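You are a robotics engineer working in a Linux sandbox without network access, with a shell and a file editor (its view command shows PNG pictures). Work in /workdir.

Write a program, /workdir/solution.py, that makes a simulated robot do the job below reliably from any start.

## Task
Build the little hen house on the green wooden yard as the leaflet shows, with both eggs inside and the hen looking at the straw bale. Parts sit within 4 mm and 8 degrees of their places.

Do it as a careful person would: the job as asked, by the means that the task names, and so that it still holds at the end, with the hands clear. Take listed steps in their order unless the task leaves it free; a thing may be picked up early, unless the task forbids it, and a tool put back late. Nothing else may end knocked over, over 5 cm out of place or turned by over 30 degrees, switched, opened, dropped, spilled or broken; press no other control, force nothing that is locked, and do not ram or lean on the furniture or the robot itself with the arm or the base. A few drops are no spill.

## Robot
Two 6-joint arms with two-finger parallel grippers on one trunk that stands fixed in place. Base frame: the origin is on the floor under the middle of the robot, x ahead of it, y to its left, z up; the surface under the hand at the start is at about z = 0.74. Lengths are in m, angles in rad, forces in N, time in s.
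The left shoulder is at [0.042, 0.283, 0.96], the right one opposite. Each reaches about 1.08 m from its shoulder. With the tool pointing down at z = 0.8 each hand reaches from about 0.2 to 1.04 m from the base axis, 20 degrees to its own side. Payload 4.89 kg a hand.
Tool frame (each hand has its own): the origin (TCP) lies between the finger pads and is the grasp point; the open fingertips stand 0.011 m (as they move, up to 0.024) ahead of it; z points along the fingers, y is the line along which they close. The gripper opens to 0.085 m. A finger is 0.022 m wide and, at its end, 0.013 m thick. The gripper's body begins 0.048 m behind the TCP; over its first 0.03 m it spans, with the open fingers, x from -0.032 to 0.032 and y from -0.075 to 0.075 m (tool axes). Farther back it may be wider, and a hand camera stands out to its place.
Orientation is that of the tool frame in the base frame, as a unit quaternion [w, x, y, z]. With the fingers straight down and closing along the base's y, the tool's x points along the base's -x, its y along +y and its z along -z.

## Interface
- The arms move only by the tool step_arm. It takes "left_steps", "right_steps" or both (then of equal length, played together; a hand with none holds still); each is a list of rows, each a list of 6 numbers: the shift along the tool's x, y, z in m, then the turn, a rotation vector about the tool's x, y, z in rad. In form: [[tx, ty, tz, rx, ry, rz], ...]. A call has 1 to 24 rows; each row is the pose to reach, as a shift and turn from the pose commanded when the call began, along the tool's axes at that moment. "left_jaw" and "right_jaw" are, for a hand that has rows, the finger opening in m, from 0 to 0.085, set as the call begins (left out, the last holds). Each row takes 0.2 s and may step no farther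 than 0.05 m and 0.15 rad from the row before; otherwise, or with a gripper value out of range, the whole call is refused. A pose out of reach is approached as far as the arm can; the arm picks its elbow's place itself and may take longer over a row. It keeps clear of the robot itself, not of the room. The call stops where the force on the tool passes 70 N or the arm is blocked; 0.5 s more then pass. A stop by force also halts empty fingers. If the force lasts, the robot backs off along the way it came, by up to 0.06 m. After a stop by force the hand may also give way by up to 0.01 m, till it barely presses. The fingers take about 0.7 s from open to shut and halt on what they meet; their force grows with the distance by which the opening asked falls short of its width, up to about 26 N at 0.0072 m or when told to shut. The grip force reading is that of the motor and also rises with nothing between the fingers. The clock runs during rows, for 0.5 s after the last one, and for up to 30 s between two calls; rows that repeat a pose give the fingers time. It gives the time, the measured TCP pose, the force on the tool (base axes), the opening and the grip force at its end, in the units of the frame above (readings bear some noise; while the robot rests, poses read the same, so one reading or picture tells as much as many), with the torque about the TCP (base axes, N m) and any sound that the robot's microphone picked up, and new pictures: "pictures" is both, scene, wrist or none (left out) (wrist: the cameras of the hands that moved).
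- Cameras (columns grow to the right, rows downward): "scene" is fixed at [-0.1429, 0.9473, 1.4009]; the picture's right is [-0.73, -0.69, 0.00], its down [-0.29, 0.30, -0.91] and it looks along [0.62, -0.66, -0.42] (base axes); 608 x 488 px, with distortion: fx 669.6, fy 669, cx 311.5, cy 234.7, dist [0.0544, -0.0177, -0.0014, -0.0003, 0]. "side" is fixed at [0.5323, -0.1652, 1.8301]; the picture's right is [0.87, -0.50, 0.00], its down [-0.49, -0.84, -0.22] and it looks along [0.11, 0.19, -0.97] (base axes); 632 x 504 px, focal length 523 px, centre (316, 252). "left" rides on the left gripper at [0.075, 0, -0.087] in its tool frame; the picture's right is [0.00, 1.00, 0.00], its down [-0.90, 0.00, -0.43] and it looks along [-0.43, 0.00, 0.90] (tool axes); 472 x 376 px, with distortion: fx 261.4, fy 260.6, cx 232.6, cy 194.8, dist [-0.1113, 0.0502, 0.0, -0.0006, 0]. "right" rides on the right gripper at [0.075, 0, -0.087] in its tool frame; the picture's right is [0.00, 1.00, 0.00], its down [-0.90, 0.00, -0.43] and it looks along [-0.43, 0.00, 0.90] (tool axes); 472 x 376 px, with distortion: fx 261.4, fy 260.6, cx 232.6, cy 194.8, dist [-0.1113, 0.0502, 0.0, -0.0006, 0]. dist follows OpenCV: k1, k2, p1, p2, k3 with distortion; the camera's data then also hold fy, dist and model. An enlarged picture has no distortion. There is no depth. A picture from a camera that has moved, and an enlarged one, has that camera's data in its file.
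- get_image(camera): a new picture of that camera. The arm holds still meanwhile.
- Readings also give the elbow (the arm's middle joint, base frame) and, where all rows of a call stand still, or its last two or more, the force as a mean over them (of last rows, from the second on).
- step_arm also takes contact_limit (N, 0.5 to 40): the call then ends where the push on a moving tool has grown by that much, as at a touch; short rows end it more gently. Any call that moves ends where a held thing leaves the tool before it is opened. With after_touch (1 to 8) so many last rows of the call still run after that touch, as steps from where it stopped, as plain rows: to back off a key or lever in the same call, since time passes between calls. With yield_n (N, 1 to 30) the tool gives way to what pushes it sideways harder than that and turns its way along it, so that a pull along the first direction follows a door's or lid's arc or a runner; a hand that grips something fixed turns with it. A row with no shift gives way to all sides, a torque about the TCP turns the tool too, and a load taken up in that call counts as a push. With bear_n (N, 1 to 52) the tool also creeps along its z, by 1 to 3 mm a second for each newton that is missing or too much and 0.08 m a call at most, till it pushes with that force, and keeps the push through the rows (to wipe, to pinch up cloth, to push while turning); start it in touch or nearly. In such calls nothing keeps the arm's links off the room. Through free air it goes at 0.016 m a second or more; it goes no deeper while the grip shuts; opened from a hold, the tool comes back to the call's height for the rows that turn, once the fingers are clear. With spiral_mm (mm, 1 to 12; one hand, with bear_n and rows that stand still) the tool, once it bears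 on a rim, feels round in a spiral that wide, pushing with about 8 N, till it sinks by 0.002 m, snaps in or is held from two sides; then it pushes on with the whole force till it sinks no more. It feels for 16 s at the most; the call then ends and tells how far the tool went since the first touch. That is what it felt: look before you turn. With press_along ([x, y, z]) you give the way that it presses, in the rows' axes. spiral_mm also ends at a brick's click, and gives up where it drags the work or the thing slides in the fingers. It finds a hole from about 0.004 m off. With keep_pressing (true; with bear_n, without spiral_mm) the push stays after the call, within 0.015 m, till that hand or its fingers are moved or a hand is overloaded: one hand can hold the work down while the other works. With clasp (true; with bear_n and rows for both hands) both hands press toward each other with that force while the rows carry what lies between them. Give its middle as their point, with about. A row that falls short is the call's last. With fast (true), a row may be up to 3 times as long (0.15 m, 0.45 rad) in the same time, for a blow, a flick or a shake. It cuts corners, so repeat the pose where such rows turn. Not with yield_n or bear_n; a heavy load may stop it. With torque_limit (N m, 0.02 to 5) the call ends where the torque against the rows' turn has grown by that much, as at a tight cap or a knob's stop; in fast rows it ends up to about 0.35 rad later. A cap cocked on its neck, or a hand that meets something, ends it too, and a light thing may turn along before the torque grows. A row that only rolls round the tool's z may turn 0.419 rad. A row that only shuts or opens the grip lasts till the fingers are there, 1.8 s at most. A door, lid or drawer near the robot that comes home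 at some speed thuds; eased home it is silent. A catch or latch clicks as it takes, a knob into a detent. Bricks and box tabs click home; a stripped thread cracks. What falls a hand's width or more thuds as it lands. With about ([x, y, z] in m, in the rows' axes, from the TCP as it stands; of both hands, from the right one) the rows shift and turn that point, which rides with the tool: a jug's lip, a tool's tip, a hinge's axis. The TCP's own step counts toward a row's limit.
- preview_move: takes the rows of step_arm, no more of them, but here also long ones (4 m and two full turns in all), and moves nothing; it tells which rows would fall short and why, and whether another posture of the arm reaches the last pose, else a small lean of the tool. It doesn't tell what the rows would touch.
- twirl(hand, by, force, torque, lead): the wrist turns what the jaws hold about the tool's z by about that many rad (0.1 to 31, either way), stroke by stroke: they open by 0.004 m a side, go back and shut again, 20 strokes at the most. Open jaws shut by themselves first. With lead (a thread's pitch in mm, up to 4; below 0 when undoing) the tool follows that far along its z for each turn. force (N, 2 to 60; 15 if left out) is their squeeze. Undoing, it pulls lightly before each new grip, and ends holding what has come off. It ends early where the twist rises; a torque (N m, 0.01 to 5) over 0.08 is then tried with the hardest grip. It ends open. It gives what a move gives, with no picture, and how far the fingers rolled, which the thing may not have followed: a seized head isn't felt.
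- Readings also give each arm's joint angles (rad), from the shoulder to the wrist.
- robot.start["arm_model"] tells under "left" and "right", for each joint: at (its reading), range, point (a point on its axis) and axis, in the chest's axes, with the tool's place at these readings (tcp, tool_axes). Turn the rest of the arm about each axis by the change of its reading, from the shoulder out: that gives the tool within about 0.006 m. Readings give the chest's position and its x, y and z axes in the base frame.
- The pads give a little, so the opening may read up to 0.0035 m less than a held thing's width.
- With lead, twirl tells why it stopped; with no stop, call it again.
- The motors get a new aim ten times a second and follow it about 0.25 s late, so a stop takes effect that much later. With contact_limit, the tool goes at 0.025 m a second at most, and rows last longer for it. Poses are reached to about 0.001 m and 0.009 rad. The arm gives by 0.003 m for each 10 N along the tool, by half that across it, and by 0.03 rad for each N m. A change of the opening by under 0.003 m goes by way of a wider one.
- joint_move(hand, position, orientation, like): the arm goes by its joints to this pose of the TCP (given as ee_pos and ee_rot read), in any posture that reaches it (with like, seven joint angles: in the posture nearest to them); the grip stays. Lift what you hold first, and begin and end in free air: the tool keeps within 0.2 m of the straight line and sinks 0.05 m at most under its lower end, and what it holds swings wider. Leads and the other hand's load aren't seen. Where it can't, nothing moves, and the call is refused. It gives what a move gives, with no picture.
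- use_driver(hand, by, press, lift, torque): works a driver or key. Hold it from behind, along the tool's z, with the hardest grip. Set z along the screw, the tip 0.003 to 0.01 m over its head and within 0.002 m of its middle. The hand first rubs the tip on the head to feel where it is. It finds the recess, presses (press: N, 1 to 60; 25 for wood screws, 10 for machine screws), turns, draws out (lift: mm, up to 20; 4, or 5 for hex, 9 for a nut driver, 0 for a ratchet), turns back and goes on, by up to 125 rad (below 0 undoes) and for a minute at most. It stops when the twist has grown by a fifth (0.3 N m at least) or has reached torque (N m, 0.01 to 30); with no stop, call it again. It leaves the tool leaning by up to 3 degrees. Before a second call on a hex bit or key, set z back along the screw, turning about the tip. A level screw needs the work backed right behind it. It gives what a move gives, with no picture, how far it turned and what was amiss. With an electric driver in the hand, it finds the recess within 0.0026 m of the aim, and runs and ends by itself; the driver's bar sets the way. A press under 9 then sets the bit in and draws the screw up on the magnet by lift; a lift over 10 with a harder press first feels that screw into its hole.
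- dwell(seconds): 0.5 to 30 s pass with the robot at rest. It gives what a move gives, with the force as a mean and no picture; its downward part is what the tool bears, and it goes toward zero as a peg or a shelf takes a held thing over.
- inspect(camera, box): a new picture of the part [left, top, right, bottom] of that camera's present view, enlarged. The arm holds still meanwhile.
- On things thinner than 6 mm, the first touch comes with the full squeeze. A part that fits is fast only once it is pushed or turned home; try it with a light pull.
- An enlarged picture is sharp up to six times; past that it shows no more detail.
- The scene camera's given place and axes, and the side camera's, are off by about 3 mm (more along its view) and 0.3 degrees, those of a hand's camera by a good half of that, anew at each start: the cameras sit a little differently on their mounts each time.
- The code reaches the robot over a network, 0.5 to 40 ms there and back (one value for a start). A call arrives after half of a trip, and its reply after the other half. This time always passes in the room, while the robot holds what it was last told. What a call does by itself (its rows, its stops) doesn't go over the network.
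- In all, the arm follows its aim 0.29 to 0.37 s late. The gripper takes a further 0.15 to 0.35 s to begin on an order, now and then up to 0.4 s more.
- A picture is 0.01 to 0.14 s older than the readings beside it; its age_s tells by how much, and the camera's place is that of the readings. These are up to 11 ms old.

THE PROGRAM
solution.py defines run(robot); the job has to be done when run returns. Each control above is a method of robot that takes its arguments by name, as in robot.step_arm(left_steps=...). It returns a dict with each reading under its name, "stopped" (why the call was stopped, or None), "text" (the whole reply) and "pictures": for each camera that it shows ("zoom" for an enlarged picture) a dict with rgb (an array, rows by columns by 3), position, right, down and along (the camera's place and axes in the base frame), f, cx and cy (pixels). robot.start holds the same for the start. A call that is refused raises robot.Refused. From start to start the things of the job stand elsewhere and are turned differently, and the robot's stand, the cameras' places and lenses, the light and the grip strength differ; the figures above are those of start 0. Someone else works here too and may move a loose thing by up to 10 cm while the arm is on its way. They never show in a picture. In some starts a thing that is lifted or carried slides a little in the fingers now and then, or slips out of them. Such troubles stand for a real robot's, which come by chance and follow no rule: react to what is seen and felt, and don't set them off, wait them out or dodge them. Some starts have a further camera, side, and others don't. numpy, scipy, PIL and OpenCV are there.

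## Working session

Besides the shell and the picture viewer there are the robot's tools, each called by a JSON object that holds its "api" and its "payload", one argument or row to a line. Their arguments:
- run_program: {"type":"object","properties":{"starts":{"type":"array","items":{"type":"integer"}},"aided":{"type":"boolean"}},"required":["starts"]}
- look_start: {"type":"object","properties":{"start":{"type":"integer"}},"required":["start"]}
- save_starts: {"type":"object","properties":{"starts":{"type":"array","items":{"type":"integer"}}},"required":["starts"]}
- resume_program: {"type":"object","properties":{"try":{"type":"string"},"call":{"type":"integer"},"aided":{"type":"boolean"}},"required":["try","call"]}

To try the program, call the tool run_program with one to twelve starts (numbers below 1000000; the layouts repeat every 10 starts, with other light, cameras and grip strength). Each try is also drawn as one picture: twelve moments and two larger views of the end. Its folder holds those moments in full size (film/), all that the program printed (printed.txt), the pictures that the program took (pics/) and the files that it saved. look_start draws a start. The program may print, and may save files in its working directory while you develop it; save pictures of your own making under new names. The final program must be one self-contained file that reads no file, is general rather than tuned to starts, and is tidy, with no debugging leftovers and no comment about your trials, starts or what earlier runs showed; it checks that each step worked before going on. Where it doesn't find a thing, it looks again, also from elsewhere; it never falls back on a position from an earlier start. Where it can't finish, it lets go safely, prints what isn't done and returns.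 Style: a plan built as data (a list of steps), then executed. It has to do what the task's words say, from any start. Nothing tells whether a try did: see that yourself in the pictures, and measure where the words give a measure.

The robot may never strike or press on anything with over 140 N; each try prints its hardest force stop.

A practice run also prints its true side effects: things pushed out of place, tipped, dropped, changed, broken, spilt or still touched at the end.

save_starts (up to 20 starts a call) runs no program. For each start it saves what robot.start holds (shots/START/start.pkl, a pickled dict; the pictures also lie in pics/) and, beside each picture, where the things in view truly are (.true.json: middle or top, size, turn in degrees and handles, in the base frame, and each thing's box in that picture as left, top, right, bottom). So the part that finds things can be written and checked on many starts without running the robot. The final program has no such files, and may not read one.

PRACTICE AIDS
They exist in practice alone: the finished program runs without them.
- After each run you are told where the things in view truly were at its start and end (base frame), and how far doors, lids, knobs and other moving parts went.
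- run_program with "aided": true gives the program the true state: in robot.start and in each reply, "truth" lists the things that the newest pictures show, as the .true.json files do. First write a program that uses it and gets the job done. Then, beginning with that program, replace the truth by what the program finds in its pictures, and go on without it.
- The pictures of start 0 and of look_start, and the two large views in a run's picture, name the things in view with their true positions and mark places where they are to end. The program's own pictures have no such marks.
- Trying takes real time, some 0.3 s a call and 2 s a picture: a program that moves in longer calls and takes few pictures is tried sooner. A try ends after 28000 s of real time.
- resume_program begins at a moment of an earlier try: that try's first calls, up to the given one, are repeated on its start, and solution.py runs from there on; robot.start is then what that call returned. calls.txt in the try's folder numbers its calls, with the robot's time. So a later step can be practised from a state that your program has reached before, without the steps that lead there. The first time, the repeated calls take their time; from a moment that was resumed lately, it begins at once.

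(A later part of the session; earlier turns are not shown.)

```bash
cd /workdir; ls; ls dev src; wc -l src/*.py; ls tries 2>/dev/null | tail -20
```

```text
dev
pics
runs
shots
solution.py
src
start0
v
dev:
b.sh
base0.py
cal1.py
cal2.py
cal3.py
colours.pkl
debug.py
dv.py
e1.py
e2.py
e3.py
e4.py
e5.py
e6.py
e7.py
e8.py
e9.py
ed.py
lg.sh
lg2.sh
lg3.sh
lint.py
m.py
mkscene.py
mont.py
mounts0.pkl
plot.py
scenes.pkl
t1.py
t10.py
t11.py
t12.py
t13.py
t14.py
t15.py
t16.py
t17.py
t18.py
t19.py
t2.py
t20.py
t21.py
t22.py
t23.py
t24.py
t25.py
t26.py
t27.py
t3.py
t4.py
t5.py
t6.py
t7.py
t8.py
t9.py
vane0.pkl
x.sh
xtools.py

src:
10_shapes.py
20_parts.py
25_plan.py
30_vision.py
40_robot.py
50_grasps.py
60_site.py
70_main.py
   270 src/10_shapes.py
   143 src/20_parts.py
    42 src/25_plan.py
   484 src/30_vision.py
   330 src/40_robot.py
   283 src/50_grasps.py
   260 src/60_site.py
   339 src/70_main.py
  2151 total
```

```bash
cd /workdir; cat dev/lg3.sh; cat dev/lg2.sh; cat dev/b.sh; cat dev/lint.py
```

```text
#!/bin/bash
# very terse log: dev/lg3.sh run from n
W=400 dev/lg2.sh $1 "$2" 2000 | awk '/ measure /&&!k{next} {k=($0~/pick_up [lr]|insert ->|travel/)} /rated/{sub(/, \(.*\)\]/,"]")} {print}' | grep -v "gauge $\|TEXT\|move . cl\(3\|6\|12\) tip.*[0-9] $" | head -${3:-60} | cut -c1-${W:-150}
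#!/bin/bash
# terse log: dev/lg2.sh run from n
grep -v "^.\{10\} *like\|  fit \[\|follow_yard\|find_lost\| recover\| review\|reach [lr]" runs/$1/log.txt | awk '/ review /{r=1} {print}' | sed "s/{'contact_limit': \([0-9]*\)}/cl\1/; s/  */ /g; s/ov\///; s/F \[[^]]*\] //; s/moved \[[^]]*\] \[[^]]*\] //; s/'//g" | awk -v p="$2" -v n="${3:-60}" '$0~p&&!s{s=1} s&&c++<n' | cut -c1-${W:-170}
#!/bin/bash
# dev/b.sh [final | experiment.py]
cd /workdir
if [ "$1" = final ]; then cat src/*.py > solution.py; else cat src/*.py dev/debug.py $1 > solution.py; fi
python3 -m py_compile solution.py && python3 -m pyflakes solution.py 2>/dev/null; rm -rf __pycache__; wc -l solution.py
import ast,re,collections,builtins
s=open('/workdir/solution.py').read(); t=ast.parse(s)
names=collections.Counter(n.id for n in ast.walk(t) if isinstance(n,ast.Name) and isinstance(n.ctx,ast.Load))
attrs=collections.Counter(n.attr for n in ast.walk(t) if isinstance(n,ast.Attribute) and isinstance(n.ctx,ast.Load))
defined=set(dir(builtins))
for n in ast.walk(t):
    if isinstance(n,(ast.FunctionDef,ast.ClassDef)):
        defined.add(n.name)
        if not names[n.name]+attrs[n.name] and not n.name.startswith('__'): print('unused def',n.name)
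    if isinstance(n,ast.Name) and isinstance(n.ctx,ast.Store): defined.add(n.id)
    if isinstance(n,ast.arg): defined.add(n.arg)
    if isinstance(n,ast.ExceptHandler) and n.name: defined.add(n.name)
    if isinstance(n,(ast.Import,ast.ImportFrom)):
        for a in n.names:
            k=a.asname or a.name; defined.add(k)
            if not names[k]: print('unused import',k)
    if isinstance(n,ast.Attribute) and isinstance(n.ctx,ast.Store) and not attrs[n.attr]: print('unused attr',n.attr)
    if isinstance(n,ast.FunctionDef):
        st={m.id for m in ast.walk(n) if isinstance(m,ast.Name) and isinstance(m.ctx,ast.Store)}|{m.arg for m in ast.walk(n) if isinstance(m,ast.arg)}
        ld={m.id for m in ast.walk(n) if isinstance(m,ast.Name) and isinstance(m.ctx,ast.Load)}
        for k in st-ld-{'_','self'}: print('unused local',n.name,k)
for n in t.body:
    if isinstance(n,ast.Assign):
        for m in ast.walk(n):
            if isinstance(m,ast.Name) and isinstance(m.ctx,ast.Store) and not names[m.id] and m.id!='_': print('unused global',m.id)
print('undefined',set(names)-defined); print('longest',max(map(len,s.split('\n'))))
```

```bash
cd /workdir; cat src/70_main.py
```

```text
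# ---------------------------------------------------------------- building

# How a part may have slid between the pads, in the tool frame.
SLIDES = [shift_mm(x, 0, z) for x, z in ((0, 0), (0, 4), (0, 9), (-6, 0), (6, 0))]


class Builder(Site):
    """Carries out the steps."""

    def __init__(self, robot):
        super().__init__(robot)
        self.troubles, self.misses, self.freeings = Counter(), Counter(), Counter()
        self.sources, self.cleared = {}, set()

    def meeting_spots(self):
        return apply(self.yard.pose, list(itertools.product((-0.1, 0), (-0.2, 0, 0.2), (0.25,))))

    def fetch(self, step):
        """Gets a part for a step into a hand, and tells which arm has it."""
        place, whim = Thing(step.part, self.place(step)), min(10 * self.troubles[step], 30)
        things = sorted((thing for thing in self.loose if thing.shape is step.part),
                        key=lambda thing: angle(thing.pose[:3, 2], Z) // 20 + norm(thing.centre - place.centre))
        if not things:
            raise Trouble(f"the {step.part.name} isn't to be seen")
        for thing, drop in itertools.product(things, sorted({0, step.part.drop})):
            ends = [thing, Thing(step.part, shift(z=drop) @ place.pose)]
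            for pick in best_picks(self.arms, ends, self.scene, 1, whimsical(grasps(thing), whim)):
                return self.pick_up(pick)
        for thing in things:
            for firsts in pick_rounds(self.arms, thing, self.scene, whimsical(grasps(thing), whim)):
                if passing := relay(firsts, place, self.meeting_spots(), self.scene):
                    return self.pick_up(passing[0])
        for thing in things:
            rough = whimsical(grabs(thing), whim)
            firsts = [pick for arm in self.arms for pick in best_picks([arm], [thing], self.scene, 2, rough)]
            if (step in self.cleared or lies_flat(thing)) and (passing := relay(firsts, place, self.meeting_spots(), self.scene)):
                return self.pick_up(passing[0], play=0.01)
            self.free(step, thing, firsts)
        raise Trouble(f'no hand can get at the {step.part.name}')

    def free(self, step, thing, picks):
        """Gets a hemmed-in part into the open, by one of some rough picks and by a push in turn, or else takes a neighbour away.

        Does nothing if none of this can be done."""
        self.freeings[step] += 1
        neighbours = [other for other in self.loose if other is not thing and gap(thing, [other], 0.02) < 0.02]
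        aside = (pick for other in neighbours for pick in best_picks(self.arms, [other], self.scene, 1, grasps(other)))
        if (self.freeings[step] % 2 == 0 or not picks) and (shove := best_shove(self.arms, thing, self.scene)):
            self.push(thing, *shove)
        elif picks:
            self.put_aside(self.pick_up(min(picks, key=lambda pick: pick.cost), play=0.02))
            self.cleared.add(step)
        elif pick := next(aside, None):
            self.put_aside(self.pick_up(pick))
        else:
            return
        raise Trouble(f'the {step.part.name} was hemmed in')

    def push(self, thing, arm, first, last):
        """Lowers the shut fingers beside a loose part and pushes it along; a flat one is dragged by bearing on it."""
        self.park(arm.other)
        self.travel(arm, first @ shift(z=-STANDOFF), 0)
        self.lose(thing)
        arm.settle(first @ shift(z=-STANDOFF), 1.2 * MM)
        touched = arm.slide(arm.aim @ shift(z=STANDOFF), pace=0.004, contact_limit=4)
        if lies_flat(thing):
            arm.follow([arm.aim] * 5, bear_n=4)
            arm.slide(last @ inverse(first) @ arm.aim, pace=0.004, bear_n=4)
        elif not touched:
            arm.slide(last @ inverse(first) @ arm.aim, pace=0.004, contact_limit=5)
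        self.withdraw(arm, 0)

    def pick_up(self, pick, play=2.5 * MM):
        """Takes a loose part and lifts it clear."""
        arm, thing = pick.arm, pick.thing
        self.park(arm.other)
        self.travel(arm, pick.tool @ shift(z=-STANDOFF), pick.grasp.width + SPREAD)
        before = thing.pose
        if measure(thing, [arm.view(thing.corners)], self.scene, slack((2, 2, 0.7), (1.2, 1.2, 3))).share < 0.3:
            self.lose(thing, before)
            raise Trouble(f"the {thing.shape.name} isn't where it was")
        self.loose.remove(thing)
        try:
            self.grip(pick, play)
        except Trouble:
            self.lose(thing)
            raise
        self.sources[arm] = thing.pose
        if arm.slide(shift(z=thing.shape.depth + HOVER) @ arm.aim, pace=0.005, contact_limit=20):
            arm.check_hold()
            raise Trouble(f"the {thing.shape.name} didn't come up freely")
        return arm

    def grip(self, pick, play, obstacles=()):
        """Goes in along the fingers and shuts them on a part; where that fails the hand comes back empty.

        The fingertips come forward as they shut, so on a wide part they first shut only as far as it takes to find it."""
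        arm, width, name = pick.arm, pick.grasp.width, pick.thing.shape.name
        if not elbow_room(arm, pick.tool, width, 0, self.scene + list(obstacles), ease=0):
            raise Trouble(f'there is no room at the {name}')
        arm.settle(pick.tool @ shift(z=-STANDOFF), 1.2 * MM)
        if not arm.slide(arm.aim @ shift(z=STANDOFF), pace=0.004, contact_limit=4):
            arm.settle(pick.tool, 0.7 * MM)
            if lies_flat(pick.thing, pick.tool[:3, 2]):
                arm.skim(width)
        short = (inverse(arm.tool) @ pick.tool)[2, 3]
        if short < 8 * MM:
            arm.set_jaw(width - play - 6 * MM if width > 0.04 else 0)
            if arm.holds and abs(arm.width - width) < play:
                if arm.jaw:
                    arm.set_jaw(0)
                arm.held = Thing(pick.thing.shape, shift(z=short) @ inverse(pick.twin @ pick.grasp.tool))
                return
        self.withdraw(arm, max(width, arm.width) + SPREAD)
        raise Trouble(f'the fingers missed the {name}')

    def withdraw(self, arm, opening):
        """Opens the fingers and backs out along them."""
        arm.held = None
        arm.set_jaw(opening)
        arm.slide(arm.aim @ shift(z=-STANDOFF), pace=0.008, rest=2)

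    def gauge(self, arm, supports=(), busy=(), wary=False):
        """Measures how a part lies in the fingers, with the other hand watching, and how its supports stand.

        Tells how far the part was from where it was thought to be."""
        thing, watcher = arm.now.load[0], arm.other
        below = Thing(thing.shape, shift(z=-HOVER) @ thing.pose)
        points = np.vstack([thing.corners, below.corners])
        self.watch(watcher, [thing, below], [(arm.tool @ arm.mount)[:3, 3]], [arm.now, *busy])
        views = [arm.view(points), watcher.view(points)]
        before, swivel, found = thing.corners, 4 if thing.shape.rounds else 1, []
        for size in (1, 3, 6):
            guesses = [Thing(thing.shape, arm.tool @ slide @ arm.held.pose) for slide in SLIDES]
            leeway = slack(size * np.array([1.5, 0.5, 1.5]), size * np.array([swivel, 2, swivel]))
            found += rated(guesses, views, self.scene, leeway, arm.tool[:3, :3])
            thing, seen = max(found, key=lambda pair: pair[1].weight)
            if seen.share > 0.42:
                break
        if seen.share < 0.28:
            self.put_aside(arm)
            raise Trouble(f'the {thing.shape.name} has shifted far in the fingers')
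        unknowns = [Unknown(pose(other.centre), slack(0.6, 0.8), [other]) for other in (thing, *supports)]
        unknowns += [Unknown(np.eye(4), slack(0.15, 0.03), views=[view]) for view in views]
        fit([thing, self.yard, *supports], views, self.scene + [thing], unknowns, (1, 0.5))
        arm.held.pose = inverse(arm.tool) @ thing.pose
        if wary and any(likeness(other, views, self.scene + [thing]).weight < -60 for other in (self.yard, *supports)):
            raise Trouble(f'the place for the {thing.shape.name} has moved')
        return norm(thing.corners - before).max()

    def placing(self, arm, step):
        """The best tool pose that brings the held part into its place; None if there is no room for any."""
        costs = []
        for twin in step.part.twins:
            tool = self.place(step) @ twin @ inverse(arm.held.pose)
            room = elbow_room(arm, shift(z=2 * MM + step.part.drop) @ tool, arm.width, step.part.depth + HOVER, self.scene, ease=0.3)
            if room and angle(tool[:3, 2], -Z) < 92:
                costs.append((min(strain(arm, tool), 90) + CRAMP / room + 0.1 * turn_between(tool, arm.aim), tool))
        return min(costs, key=lambda pair: pair[0], default=(0, None))[1]

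    def hand_over(self, giver, step):
        """Passes the held part to the other hand, in a grasp that suits its place."""
        part, grasp = step.part, Grasp(step.part, inverse(giver.held.pose), giver.width, 0)
        first = Pick(0, giver, giver.now.load[0], np.eye(4), grasp)
        passing = relay([first], Thing(part, self.place(step)), self.meeting_spots(), self.scene)
        if passing is None:
            self.put_aside(giver)
            raise Trouble(f"the {part.name} can't be put in as it is held")
        second, taker = passing[1], giver.other
        self.park(taker)
        self.travel(giver, second.thing.pose @ grasp.tool)
        self.gauge(giver)
        second.thing.pose = giver.tool @ giver.held.pose
        self.travel(taker, second.tool @ shift(z=-STANDOFF), second.grasp.width + SPREAD)
        if measure(second.thing, [arm.view(second.thing.corners) for arm in self.arms], self.scene, slack(1.5, 3)).share < 0.3:
            raise Trouble(f'the {part.name} has shifted in the fingers')
        self.grip(second, 2.5 * MM, [giver.now.hand])
        self.sources[taker] = self.sources[giver]
        self.withdraw(giver, giver.width + SPREAD)
        self.park(giver)
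        return taker

    def insert(self, arm, tool):
        """Feels the held part into its place, where the tool has the given pose; it comes back up if the part won't go in."""
        depth, corners = arm.held.shape.depth, apply(tool, arm.held.corners)
        tip = apply(inverse(tool), np.r_[apply(tool, arm.held.centre)[:2], corners[:, 2].min()])

        def height():
            return apply(arm.tool, tip)[2] - apply(tool, tip)[2]

        def lower(distance, pace, force):
            touched = arm.slide(shift(z=-distance) @ arm.aim, pace, contact_limit=force)
            arm.check_hold()
            return touched

        ready = shift(z=depth + 2.5 * MM) @ tool
        arm.settle(shift(z=depth + HOVER) @ tool, 1 * MM, tip)
        blocked = lower(HOVER - 2.5 * MM, 3 * MM, 3) and height() > depth + 4 * MM
        for feel in () if blocked else (False, False, True):
            arm.settle(ready, 0.3 * MM, tip)
            lower(6 * MM, 1.2 * MM, 3)
            if feel and height() > depth - 2 * MM:
                arm.follow([arm.aim] * 3, bear_n=5, spiral_mm=2, press_along=(-arm.aim[2, :3]).tolist())
            if height() < depth - 2 * MM:
                for force in (6, 12):
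                    lower(max(height() - 4 * MM, 0), 4 * MM, force)
                    lower(min(height(), 6 * MM) + 1.5 * MM, 1.5 * MM, force)
                    if height() < 1.2 * MM:
                        return True
                if height() < max(min(3 * MM, depth / 3), arm.held.shape.drop):
                    return True
                break
            arm.slide(shift(z=ready[2, 3] - arm.tool[2, 3]) @ arm.aim)
        arm.slide(shift(z=depth + HOVER - height()) @ arm.aim, pace=0.005, rest=2)
        return False

    def build(self, step):
        """Puts a step's part into its place, lets go and checks it there."""
        arm = next((arm for arm in self.arms if arm.held), None) or self.fetch(step)
        if arm.held.shape is not step.part:
            self.put_aside(arm)
            raise Trouble(f'the {step.name} has to go in first')
        rise = shift(z=step.part.depth + HOVER)
        for _ in range(7):
            tool = self.placing(arm, step)
            if tool is None:
                arm = self.hand_over(arm, step)
                continue
            if norm(difference(rise @ tool, arm.tool)) > 0.3 or not way(arm, rise @ tool, self.scene):
                self.park(arm.other)
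            self.travel(arm, rise @ tool)
            busy = [arm.posture(matrix, arm.width + SPREAD, ease=0) for matrix in (tool, tool @ shift(z=-STANDOFF))]
            if self.gauge(arm, [self.built[name] for name in step.on], list(filter(None, busy)), not self.troubles[step]) > 4 * MM:
                continue
            tool = self.placing(arm, step)
            if tool is not None and norm(difference(rise @ tool, arm.tool)) < 0.15:
                if self.insert(arm, tool):
                    return self.leave(arm, step)
                self.misses[step] += 1
                if self.misses[step] % 3:
                    raise Trouble(f"the {step.name} didn't go in")
                break
        self.put_aside(arm)
        raise Trouble(f"the {step.name} won't go in")

    def leave(self, arm, step):
        """Lets go of a part in its place and looks whether it sits there."""
        thing = arm.now.load[0]
        self.withdraw(arm, arm.width + SPREAD)
        self.loose.append(thing)
        seen = measure(thing, [hand.view(thing.corners) for hand in self.arms], self.scene, slack(1, 1.5))
        if seen.share < 0.35 or not self.sits(thing, step):
            seen = measure(thing, self.look_around([thing]), self.scene, slack(2, 4))
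        if seen.share < 0.3:
            self.lose(thing)
        elif self.sits(thing, step):
            self.loose.remove(thing)
            self.built[step.name] = thing
            return
        raise Trouble(f"the {step.name} doesn't sit in its place")

    def put_aside(self, arm):
        """Sets the held part down on the nearest open spot, where it will be looked at afresh.

        One that is on its side is turned with its top toward the robot, so that a leaning hand can stand it up."""
        thing, things = arm.now.load[0], [other for other in self.scene if other.shape not in TABLES]
        grid = np.array([(x * MM, y * MM, BOARD_TOP * MM) for x in range(-110, 130, 20) for y in range(-360, 370, 20)])
        spots, fronts = (apply(self.yard.pose, grid - ahead * X) for ahead in (0, 0.06))
        room = np.min([other.shape.distance(apply(inverse(other.pose), points)) for other in things for points in (spots, fronts)], 0)
        order = np.argsort(10 * np.maximum(thing.shape.radius + 0.04 - room, 0) + norm(spots - thing.centre))
        up = thing.pose[:3, 2]
        self.park(arm.other)
        for yaw, spot in itertools.product([180 - heading(up)] * int(abs(up[2]) < 0.7) + [0], spots[order[:40]]):
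            above = shift(*spot) @ turn(Z, yaw) @ shift(*-np.r_[thing.centre[:2], arm.now.lowest - 0.03]) @ arm.aim
            low = arm.posture(shift(z=-0.025) @ above, arm.width, arm.held)
            if low and low.room(things, 2 * MM) > MM and way(arm, above, self.scene):
                self.travel(arm, above)
                arm.slide(shift(z=-0.045) @ arm.aim, pace=0.003, contact_limit=3)
                self.lose(arm.now.load[0])
                return self.withdraw(arm, arm.width + 2 * SPREAD)

    def recover(self):
        """After trouble: finds out what the hands still hold, what still stands, and where lost parts lie."""
        for arm in self.arms:
            if arm.held:
                thing = arm.now.load[0]
                arm.follow([arm.aim] * 2)
                if not arm.holds:
                    self.lose(thing, self.sources[arm])
                    arm.held = None
            arm.get_clear(self.scene)
        if self.yard is None:
            self.find_yard()
        else:
            self.follow_yard()
        self.find_lost()
        self.review()

    def work(self):
        """Goes through the plan; a step whose part has come out of its place is done again."""
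        settled = False
        while max(self.troubles.values(), default=0) < 12:
            step = next(iter(self.to_do), None)
            try:
                if not settled:
                    self.recover()
                    settled = True
                elif step:
                    self.build(step)
                else:
                    self.review()
                    if not self.to_do:
                        return
                    raise Trouble('a part has left its place')
            except Trouble as trouble:
                print(f'{step.name if step else "last look"}: {trouble}')
                self.troubles[step] += 1
                settled = False

    def finish(self):
        """Lets go of whatever is still held, takes the hands away and says what isn't done."""
        for arm in self.arms:
            for action in [self.put_aside] * bool(arm.held) + [self.park]:
                with contextlib.suppress(Trouble):
                    action(arm)
        print(f'Not done: {", ".join(step.name for step in self.to_do)}.' if self.to_do else 'All parts have been put in.')
        if self.unseen:
            print(f'No longer to be seen: {", ".join(sorted(self.unseen))}.')


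def run(robot):
    cv2.setNumThreads(1)
    builder = Builder(robot)
    try:
        builder.work()
    finally:
        builder.finish()
```

```bash
cd /workdir; cat src/50_grasps.py
```

```text
# ---------------------------------------------------------------- grasps

BITES = np.array([2, 3, 4.5, 6, 8, 10, 13, 17, 22, 28, 36, 44]) * MM
SPREAD = 0.007      # how much wider than a part the fingers stand around it
STANDOFF = 0.06     # from how far back the hand comes in along its fingers
HOVER = 0.02        # how high over the rim of its place a part is held for measuring
ROOMY = 0.006       # more room than this around the hand is no better
CRAMP = 0.018       # divided by the room around the hand, this adds to a grasp's cost
SHOVE = 0.05        # how far a part is pushed, as a rule, to get it into the open


@dataclass(eq=False)
class Grasp:
    """A tool pose in a part's frame, the width between the pads there, and how poor a hold it gives."""
    part: Part
    tool: np.ndarray
    width: float
    cost: float

    def fits(self):
        """Whether the hand gets there without touching the part."""
        stages = [(0, 2 * MM)] + [(back, SPREAD) for back in (0, 0.012, 0.025, 0.04)]
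        hands = (hand_at(self.tool @ shift(z=-back), self.width + spread, PADDING // 2) for back, spread in stages)
        return all(gap(hand, [Thing(self.part, np.eye(4))], 0.6 * MM) > 0.5 * MM for hand in hands)


def pinch_grasps(part, shape, axis, width, middle):
    """The grasps that close along an axis on a part, or on a piece of it, from where its faces meet the pads."""
    balance = np.average([solid.centre for solid in part.solids], 0, [solid.volume for solid in part.solids])
    steps, up = np.arange(-shape.radius, shape.radius, MM), unit(np.cross(axis, X if abs(axis @ X) < 0.9 else Y))
    origin = shape.centre + axis * (axis @ (middle - shape.centre))
    contact = origin + (steps[:, None, None] * up + steps[:, None] * np.cross(axis, up)).reshape(-1, 3)
    for side in (axis, -axis):
        contact = contact[shape.distance(contact + side * (width / 2 - 0.6 * MM)) < 0]
        contact = contact[shape.distance(contact + side * (width / 2 + 0.6 * MM)) > 0]
    for degrees in range(0, 360, 15):
        axes = turn(axis, degrees)[:3, :3] @ np.c_[np.cross(axis, up), axis, up]
        across, plane, deep = (contact @ axes).T
        for offset in (across.min() + across.max()) / 2 + np.arange(-6, 7) * max(4 * MM, part.radius / 7):
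            strip = np.abs(across - offset) < 0.011
            if not strip.any() or not across.min() - 6 * MM < offset < across.max() + 6 * MM:
                continue
            for tip in deep[strip].min() + BITES[BITES < np.ptp(deep[strip]) + 8 * MM]:
                touched = contact[strip & (deep < tip) & (deep > tip - 0.037)]
                if len(touched) >= 12:
                    lever, off_pad = touched.mean(0) - balance, abs((touched.mean(0) @ axes)[0] - offset)
                    cost = 300 / np.sqrt(len(touched)) * (1 + norm(lever) / 0.05)
                    cost += (0.6 * abs(lever @ np.cross(axis, Z)) + off_pad) / MM
                    tool = pose(axes @ (offset, plane[0], tip - tip_depth(width)), axes)
                    yield from (Grasp(part, tool @ roll, width, cost) for roll in about_z(2))


@functools.cache
def grasp_stock(part):
    """A part's grasps on flat faces, and those on its round solids."""
    flat = [pinch_grasps(part, part, axis, width * MM, np.array(middle) * MM) for axis, width, middle in part.pinches]
    rounds = [pinch_grasps(part, Shape(part.solids[index]), axis, width * MM, np.zeros(3)) for axis, width, index in part.rounds]
    return list(itertools.chain(*flat)), list(itertools.chain(*rounds))


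def grasps(thing):
    """The ways to hold a part; those on round solids are turned to close level, as the part lies."""
    flat, rounds = grasp_stock(thing.shape)
    up = thing.pose[2, :3]
    level = turn(Z, heading(up) + 90 if abs(up[2]) < 0.95 else -heading(thing.pose[:3, 0]))
    return flat + [replace(grasp, tool=level @ grasp.tool) for grasp in rounds]


def level_heading(thing):
    """The heading of the most level of a thing's axes."""
    return heading(min(thing.pose[:3, :3].T, key=lambda axis: abs(axis[2])))


def grabs(thing):
    """Rough holds from above, on whatever lies between the pads, for a part that offers no proper grasp."""
    points, found = apply(thing.pose, thing.shape.wire), []
    yaws = level_heading(thing) + np.arange(0, 180, 15)
    for anchor, yaw, offset, bite in itertools.product(spread_out(points, 20), yaws, (-0.007, 0, 0.007), BITES[1:6:2]):
        tips = shift(*anchor) @ turn(Z, yaw) @ DOWN @ shift(offset, 0, bite)
        local = apply(inverse(tips), points)
        local = local[(np.abs(local[:, 0]) < 0.011) & (local[:, 2] < 0)]
        local = local[np.argsort(local[:, 1])]
        pieces = np.split(local, np.flatnonzero(np.diff(local[:, 1]) > 0.02) + 1)
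        piece = min(pieces, key=lambda piece: np.abs(piece[:, 1]).min())
        low, high = piece[0, 1], piece[-1, 1]
        contacts = [piece[np.abs(piece[:, 1] - side) < MM] for side in (low, high)]
        one, other = (contact.mean(0) for contact in contacts)
        skew, margin = angle(unit(other - one), Y), min(-one[2], -other[2], 0.011 - abs(one[0]), 0.011 - abs(other[0]))
        if 2 * MM < high - low < OPEN - SPREAD and skew < 30 and margin > MM:
            tool = inverse(thing.pose) @ tips @ shift(0, (low + high) / 2, -tip_depth(high - low))
            rocking = 0.022 - max(np.ptp(contact[:, 0]) for contact in contacts)
            cost = 1.5 * skew + 80 * MM / margin + (0.5 * norm(anchor - thing.centre) + 1.5 * rocking) / MM
            found += [Grasp(thing.shape, tool @ roll, high - low, cost) for roll in about_z(2)]
    return found


def whimsical(choice, whim):
    """Some grasps with their costs raised at random by up to a whim, so that a second try need not repeat the first."""
    return [replace(grasp, cost=grasp.cost + DICE.uniform(0, whim)) for grasp in choice] if whim else choice


def elbow_room(arm, tool, width, rise, scene, ease=1.0):
    """The room that an arm has at a grasp, on the way in along its fingers and rising by a height; 0 if out of reach."""
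    stages = [(tool @ shift(z=-back), width + SPREAD) for back in (0, 0.015, 0.03, STANDOFF)]
    stages += [(shift(z=height) @ tool, width) for height in np.linspace(0, rise, int(rise / 0.015) + 2)]
    room = ROOMY
    for matrix, opening in stages:
        posture = arm.posture(matrix, opening, ease=ease)
        room = posture.room(scene, room) if posture else 0
        if room < 0.7 * MM * ease:
            return 0
    return room


@functools.cache
def feelers(hand):
    return spread_out(hand.wire[hand.wire[:, 2] > -0.12], 150)


def blocked(hand, scene):
    """A quick first test: whether any of a few points of a hand lies inside a thing."""
    points = apply(hand.pose, feelers(hand.shape))
    return any(thing.shape.clearance(apply(inverse(thing.pose), points), MM) < 0 for thing in scene)


def nearest(thing, others):
    """The dozen of some others that are closest to a thing's centre."""
    return sorted(others, key=lambda other: other.shape.distance(apply(inverse(other.pose), [thing.centre]))[0])[:12]


class Access:
    """What it costs an arm to hold a thing with each of some grasps, on the best of the thing's twins."""

    def __init__(self, arm, thing, choice, scene):
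        self.arm, self.thing, self.grasps = arm, thing, choice
        self.others, self.rise = [other for other in scene if other is not thing], thing.shape.depth + HOVER
        self.near = nearest(thing, self.others)
        self.tools = (thing.pose @ np.array(thing.shape.twins))[:, None] @ np.array([grasp.tool for grasp in choice])
        self.strains = np.maximum(strain(arm, self.tools), strain(arm, shift(z=self.rise) @ self.tools))
        self.least = self.strains.min(0) + CRAMP / ROOMY

    def best(self, index):
        """The cost and the twin for the grasp with this index; None if it can't be taken."""
        grasp, least, twin = self.grasps[index], np.inf, None
        for option in np.argsort(self.strains[:, index]):
            tool, cost = self.tools[option, index], self.strains[option, index]
            if cost + CRAMP / ROOMY >= least - 1:
                break
            if not blocked(hand_at(tool, grasp.width + SPREAD, PADDING), self.near) and grasp.fits:
                room = elbow_room(self.arm, tool, grasp.width, self.rise, self.others)
                if room and cost + CRAMP / room < least:
                    least, twin = cost + CRAMP / room, self.thing.shape.twins[option]
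        return None if twin is None else (least, twin)


@dataclass
class Pick:
    """An arm, a thing, and the grasp to take on one of its twins."""
    cost: float
    arm: Arm
    thing: Thing
    twin: np.ndarray
    grasp: Grasp

    @property
    def tool(self):
        return self.thing.pose @ self.twin @ self.grasp.tool


def best_picks(arms, things, scene, count, choice):
    """The best few unlike picks of the first of some things, with grasps of a choice that the arm can take on all of them."""
    if not choice:
        return []
    found, accesses = [], [[Access(arm, thing, choice, scene) for thing in things] for arm in arms]
    bounds = np.array([[grasp.cost for grasp in choice] + sum(access.least for access in row) for row in accesses])
    for which, index in zip(*np.unravel_index(np.argsort(bounds, axis=None)[:np.isfinite(bounds).sum()], bounds.shape)):
        arm, grasp = arms[which], choice[index]
        if len(found) >= count and bounds[which, index] > found[count - 1].cost - 1:
            break
        if count > 1 and any(pick.arm is arm and np.abs(pick.grasp.tool - grasp.tool).max(0) @ (0, 1, 1, 70) < 0.5 for pick in found):
            continue
        results = list(itertools.takewhile(bool, (access.best(index) for access in reversed(accesses[which]))))
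        if len(results) == len(things):
            found.append(Pick(grasp.cost + sum(cost for cost, _ in results), arm, things[0], results[-1][1], grasp))
            found.sort(key=lambda pick: pick.cost)
    return found[:count]


def pick_rounds(arms, thing, scene, choice):
    """Lists of good picks of a thing; each list closes across other widths than those before it."""
    choice = [grasp for grasp in choice if grasp.cost < 100]
    while picks := best_picks(arms, [thing], scene, 8, choice):
        yield picks
        choice = [grasp for grasp in choice if all(grasp.width != pick.grasp.width for pick in picks)]


def meeting(first, second, spots, scene):
    """A pose for a part, at one of the spots, where two arms can hold it; each is an (arm, tool on the part, width)."""
    rotations = Rotation.random(6000, random_state=DICE).as_matrix()
    poses = np.array([pose(spot, rotation) for spot, rotation in zip(itertools.cycle(spots), rotations)])
    costs = sum(np.maximum(strain(arm, poses @ tool), strain(arm, poses @ tool @ shift(z=-STANDOFF))) ** 2
                for arm, tool, _ in (first, second))
    for matrix in poses[np.argsort(costs)[:min(np.isfinite(costs).sum(), 150)]]:
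        giving, taking = ([arm.posture(matrix @ tool @ shift(z=-back), width + SPREAD) for back in (0, STANDOFF)]
                          for arm, tool, width in (first, second))
        if (all(one.arm_room(other, 0.03) > 0.025 for one in giving for other in taking)
                and all(posture.room(scene, 0.03) > 0.025 for posture in giving + taking)):
            return matrix
    return None


def relay(firsts, place, spots, scene):
    """A way from one of some picks to the place through the other hand: that pick, and the other hand's at their meeting."""
    place, takers = Thing(place.shape, shift(z=place.shape.drop) @ place.pose), {first.arm.other for first in firsts}
    for few, many in ((0, 40), (40, 250)):
        seconds = {arm: best_picks([arm], [place], scene, many, grasps(place))[few:] for arm in takers}
        pairs = [(first, second, twin) for first in firsts for second in seconds[first.arm.other] for twin in place.shape.twins]
        for first, second, twin in sorted(pairs, key=lambda pair: pair[0].cost + pair[1].cost):
            holds = [(pick.arm, turned @ pick.grasp.tool, pick.grasp.width) for pick, turned in ((first, first.twin), (second, twin))]
            giving, taking = ([hand_at(tool @ shift(z=-back), width + spread, padding)
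                               for back, spread in ((0, 0), (0, SPREAD), (0.02, SPREAD), (0.04, SPREAD))]
                              for (_, tool, width), padding in zip(holds, (0, PADDING)))
            if all(gap(hand, giving, 4 * MM) > 3 * MM for hand in taking):
                matrix = meeting(*holds, spots, scene)
                if matrix is not None:
                    return first, Pick(second.cost, second.arm, Thing(place.shape, matrix), twin, second.grasp)
    return None


def lies_flat(thing, normal=Z):
    """Whether a thing is a thin sheet that lies square to a direction."""
    return np.ptp(thing.corners @ normal) < 7 * MM


def crowding(thing, others):
    """How hemmed in a thing is, from the ground around it and its grasps from above that others take up; 2 at a brink."""
    rings = np.vstack([ring(size * thing.shape.radius + 0.01) for size in (0.3, 0.8, 1.3)])
    around = np.c_[rings + thing.centre[:2], np.full(len(rings), thing.corners[:, 2].min())]
    above, below, deep = (np.min([other.shape.distance(apply(inverse(other.pose), around + z * MM * Z)) for other in others], 0)
                          for z in (14, -12, -28))
    if not np.all((below < 0) | (deep < 0) & lies_flat(thing)):
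        return 2.0
    upright = [grasp for grasp in grasps(thing) if grasp.cost < 100 and thing.pose[2, :3] @ grasp.tool[:3, 2] < -0.98 and grasp.fits]
    near, hands = nearest(thing, others), (hand_at(thing.pose @ grasp.tool, grasp.width + SPREAD, PADDING) for grasp in upright)
    return np.mean(above < 10 * MM) + 1 / (3 + 0.3 * sum(gap(hand, near, MM) > 0.7 * MM for hand in hands))


def push_points(thing, yaw):
    """Where the shut fingertips may start to move a thing toward a yaw, each with a cost: on a flat thing, else behind it."""
    points = apply(thing.pose, thing.shape.wire)
    middle = shift(*points.mean(0)) @ turn(Z, yaw)
    if lies_flat(thing):
        for x, y in itertools.product(np.arange(-3, 4) * 0.01, repeat=2):
            under = apply(inverse(thing.pose) @ middle @ shift(x, y), np.c_[ring(0.007, sides=6), np.zeros(6)])
            if thing.shape.distance(under).max() < 0:
                yield 0.5 * np.hypot(x, y) / MM, middle @ shift(x, y, np.ptp(points[:, 2]) / 2)
    for rise, aside in itertools.product(BITES[BITES < np.ptp(points[:, 2]) - 5 * MM], (0, -0.01, 0.01, -0.02, 0.02)):
        frame = middle @ shift(0, aside, points[:, 2].min() + rise - middle[2, 3])
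        met = within(apply(inverse(frame), points), np.array([-1, -0.008, 2 * MM]), np.array([1, 0.008, 1]), 0)
        if len(met):
            yield (2 * rise + abs(aside)) / MM, frame @ shift(met[:, 0].min() - 0.018)


def best_shove(arms, thing, scene):
    """The arm, and its first and last tool pose, for moving a part toward open ground with shut fingers; None if there is no way."""
    others, options = [other for other in scene if other is not thing], []
    lengths, before = SHOVE * np.array((0.6, 1, 2) if lies_flat(thing) else (1,)), crowding(thing, others)
    for yaw, length in itertools.product(level_heading(thing) + np.arange(0, 360, 30), lengths):
        moves = np.outer(np.arange(0.01, length + 0.015, 0.01), apply(turn(Z, yaw), X))
        clear = all(gap(Thing(thing.shape, shift(*move + 2.5 * MM * Z) @ thing.pose), others, MM) > -2 * MM for move in moves[:-1])
        if clear and (relief := before - crowding(Thing(thing.shape, shift(*moves[-2]) @ thing.pose), others)) > 0.07:
            for (cost, start), arm, roll in itertools.product(push_points(thing, yaw), arms, about_z(4)):
                first = start @ shift(z=tip_depth(0)) @ DOWN @ roll
                options.append((cost + strain(arm, first) - 100 * relief + DICE.uniform(0, 10), arm, first, moves))
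    for _, arm, first, moves in sorted(options, key=lambda option: option[0]):
        tools = [shift(*move) @ first for move in moves]
        if elbow_room(arm, first, 0, 0, others + [thing] * (not lies_flat(thing))):
            if all(elbow_room(arm, tool, 0, 0, others) for tool in tools):
                return arm, first, tools[-1]
    return None
```

```bash
cd /workdir; dev/lg3.sh 022_start91 "DEV READY left wall 1" 90
```

```text
 141/ 46 DEV READY left wall 1
 151/ 46 DEV DROP [ 55.8 -109.2 124.8] tilt 0.3 yaw 59.3
 153/ 46 TROUBLE DEV slipped
 174/ 49 find window wall
 174/ 52 rated [(wind, 996, 0.74)] [ 35. -192. 12.1] tilt 117.0 yaw 90.0 011_r_window_wall
 174/ 53 rated [(wind, -141, 0.0)] [ 55.7 -110.6 125.1] tilt 1.3 yaw 59.9 012_r_window_wall
 195/ 59 rated [(wind, 683, 0.74)] [ 35.1 -191.9 12.5] tilt 117.2 yaw 89.9 013_r_window_wall
 195/ 60 rated [(wind, 685, 0.74)] [ 35.1 -191.9 12.5] tilt 117.2 yaw 89.9 014_r_window_wall
 195/ 60 find -> True
 195/ 60 build ======== left wall call 70
 195/ 78 push right [ 50.8 -136.4 2.5] tilt 180.0 yaw -60.1 by [-52. -30. 0.]
 236/ 78 jaw r 0 -> 0.0 grip 26.9 F [0.0, 0.1, 0.0]
 239/ 78 TROUBLE the window wall was hemmed in
 262/ 83 find window wall
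 262/ 86 rated [(wind, 1047, 0.72)] [ 18.9 -199.1 0.4] tilt 107.5 yaw -89.9 015_r_window_wall
 262/ 86 rated [(wind, -196, 0.28)] [ 32.2 -199. 5.5] tilt 108.4 yaw -89.8 016_r_window_wall
 283/ 92 rated [(wind, 776, 0.74)] [ 18.8 -199. 0.1] tilt 107.6 yaw -89.9 017_r_window_wall
 283/ 93 rated [(wind, 775, 0.74)] [ 18.8 -199. 0.1] tilt 107.6 yaw -90.0 018_r_window_wall
 283/ 93 find -> True
 283/ 93 build ======== left wall call 93
 283/ 110 pick_up right cost 41(14) w 4 tip [ 0. 0. 34.] lean 2>89 cam -180
 309/ 111 measure plain wall share 0.87 w 156 [ 82.8 -258.2 -21.8] tilt 2.4 yaw -0.1 019_plain_wall
 317/ 111 jaw r 0 -> 4.2 grip 33.6 F [0.1, 2.4, -0.4]
 322/ 111 move r cl20 tip [ 82.8 -258.6 78.7] tilt 2.2 yaw -0.2 w 4.2 
 322/ 111 pick_up -> width 4.2
 322/ 111 put_aside 
 329/ 111 move r cl15 tip [ -10.2 -140.1 2.8] tilt 2.2 yaw -0.2 w 4.2 
 332/ 111 move r cl3 tip [ -10.9 -139.3 -26. ] tilt 2.2 yaw -0.2 w 4.2 CONTACT
 337/ 111 TROUBLE the window wall was hemmed in
 359/ 115 find plain wall
 359/ 121 rated [(plai, 408, 0.6)] [ -6.6 -192.5 25.5] tilt 126.7 yaw 10.0 020_r_plain_wall
 359/ 122 rated [(plai, -288, 0.13)] [ -14.3 -140.1 -31.3] tilt 4.9 yaw 5.5 021_r_plain_wall
 380/ 130 rated [(plai, 359, 0.63)] [ -6.5 -193. 25.2] tilt 126.5 yaw 10.0 022_r_plain_wall
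 380/ 132 rated [(plai, 369, 0.64)] [ -6.6 -192.9 25.3] tilt 126.7 yaw 9.9 023_r_plain_wall
 380/ 132 find -> True
 380/ 132 build ======== left wall call 121
 380/ 144 push right [ 33.5 -255.7 -3.8] tilt 180.0 yaw -119.9 by [-52. 30. 0.]
 414/ 144 jaw r 0 -> 0.0 grip 29.8 F [-0.3, 0.4, 0.7]
 416/ 144 TROUBLE the window wall was hemmed in
 438/ 149 find window wall
 438/ 152 rated [(wind, 639, 0.67)] [ 2.1 -197.7 -23.7] tilt 89.9 yaw -90.1 024_r_window_wall
 438/ 153 rated [(wind, -353, 0.16)] [ 15.2 -199.1 -3.3] tilt 106.0 yaw -90.4 025_r_window_wall
 454/ 162 rated [(wind, 601, 0.72)] [ 2.3 -197.3 -24. ] tilt 89.3 yaw -89.9 026_r_window_wall
 454/ 163 rated [(wind, 584, 0.72)] [ 2.4 -197.1 -24.2] tilt 89.3 yaw -89.7 027_r_window_wall
 454/ 163 find -> True
 454/ 163 build ======== left wall call 141
 454/ 352 pick_up right cost 43(17) w 4 tip [-0. 0. 21.] lean 0>-98 cam -180
 490/ 352 measure gable share 0.76 w 122 [ 83.1 -214.4 -7.6] tilt 0.2 yaw -180.0 028_gable
 495/ 352 jaw r 0 -> 4.3 grip 33.0 F [-0.8, 0.6, 1.2]
 497/ 352 move r cl20 tip [ 82.5 -214.9 21.5] tilt 0.2 yaw 180.0 w 4.3 
 497/ 352 pick_up -> width 4.3
 497/ 352 put_aside 
 506/ 353 move r cl15 tip [-109.4 -220.1 14.3] tilt 0.1 yaw 180.0 w 4.3 
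 509/ 353 move r cl3 tip [-108.9 -219.3 -16. ] tilt 0.1 yaw 180.0 w 4.3 CONTACT
 513/ 353 TROUBLE the window wall was hemmed in
 534/ 357 find gable
 534/ 359 rated [(gabl, 835, 0.74)] [-107.4 -228.2 -19.9] tilt 66.7 yaw 177.2 029_r_gable
 534/ 360 rated [(gabl, -456, 0.09)] [-108. -221.7 -13.9] tilt 0.5 yaw 177.2 030_r_gable
 554/ 365 rated [(gabl, 593, 0.74)] [-107.6 -227.9 -20.3] tilt 66.5 yaw -2.7 031_r_gable
 554/ 366 rated [(gabl, 596, 0.74)] [-107.6 -228. -20.3] tilt 66.5 yaw 177.3 032_r_gable
 554/ 366 find -> True
 554/ 366 build ======== left wall call 168
 554/ 554 pick_up right cost 39(12) w 4 tip [-0. 0. 5.] lean 0>-123 cam -180
 591/ 554 measure gable share 0.34 w 4 [ 83.3 -170.2 -7.7] tilt 0.2 yaw 179.3 033_gable
 594/ 555 move r cl4 tool [ 83. -170.6 66.3] tilt 179.7 yaw 179.5 w 10.9 CONTACT
 598/ 555 TROUBLE the fingers missed the gable
 598/ 555 TROUBLE the fingers missed the gable
 620/ 558 find gable
 620/ 561 rated [(gabl, 628, 0.71)] [ 83.3 -170.6 -7.4] tilt 8.3 yaw 179.9 034_r_gable
 620/ 561 rated [(gabl, 628, 0.71)] [ 83.2 -170.5 -7.4] tilt 8.3 yaw 179.9 035_r_gable
 640/ 569 rated [(gabl, 656, 0.76)] [ 83.4 -170.4 -7.5] tilt 8.2 yaw 0.1 036_r_gable
 640/ 570 rated [(gabl, 657, 0.76)] [ 83.4 -170.5 -7.5] tilt 8.1 yaw -179.9 037_r_gable
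 640/ 570 find -> True
 640/ 570 DEV FAIL
 640/ 570 build ======== back gable call 191
 640/ 570 pick_up right cost 81(15) w 4 tip [ 7. 0. 14.] lean 17>28 cam 178
 654/ 571 measure gable share 0.73 w 61 [ 83. -170.6 -7.3] tilt 8.0 yaw 0.0 038_gable
 665/ 571 jaw r 0 -> 4.1 grip 32.8 F [-0.4, 0.4, -0.3]
 667/ 571 move r cl20 tip [ 82.3 -170.3 21.5] tilt 8.0 yaw -0.0 w 4.1 
 667/ 571 pick_up -> width 4.1
 677/ 573 rated [(gabl, 286, 0.83)] [ 49.7 -0.2 119.4] tilt 0.2 yaw 90.0 039_r_gable
 677/ 573 gauge -> 0.7
 677/ 574 DEV READY back gable 0
 687/ 574 DEV DROP [ 65.9 -176.8 125.7] tilt 0.1 yaw 15.7
 689/ 574 TROUBLE DEV slipped
 710/ 578 find gable
 710/ 580 rated [(gabl, 717, 0.75)] [ 83. -163.3 -5.5] tilt 90.1 yaw 61.7 041_r_gable
 710/ 581 rated [(gabl, -229, 0.01)] [ 66.6 -176.1 125. ] tilt 0.5 yaw 17.6 042_r_gable
 728/ 585 rated [(gabl, 581, 0.8)] [ 82.8 -163.3 -5.6] tilt 89.7 yaw -118.2 043_r_gable
 728/ 586 rated [(gabl, 568, 0.79)] [ 82.9 -163.3 -5.7] tilt 89.7 yaw 61.8 044_r_gable
```

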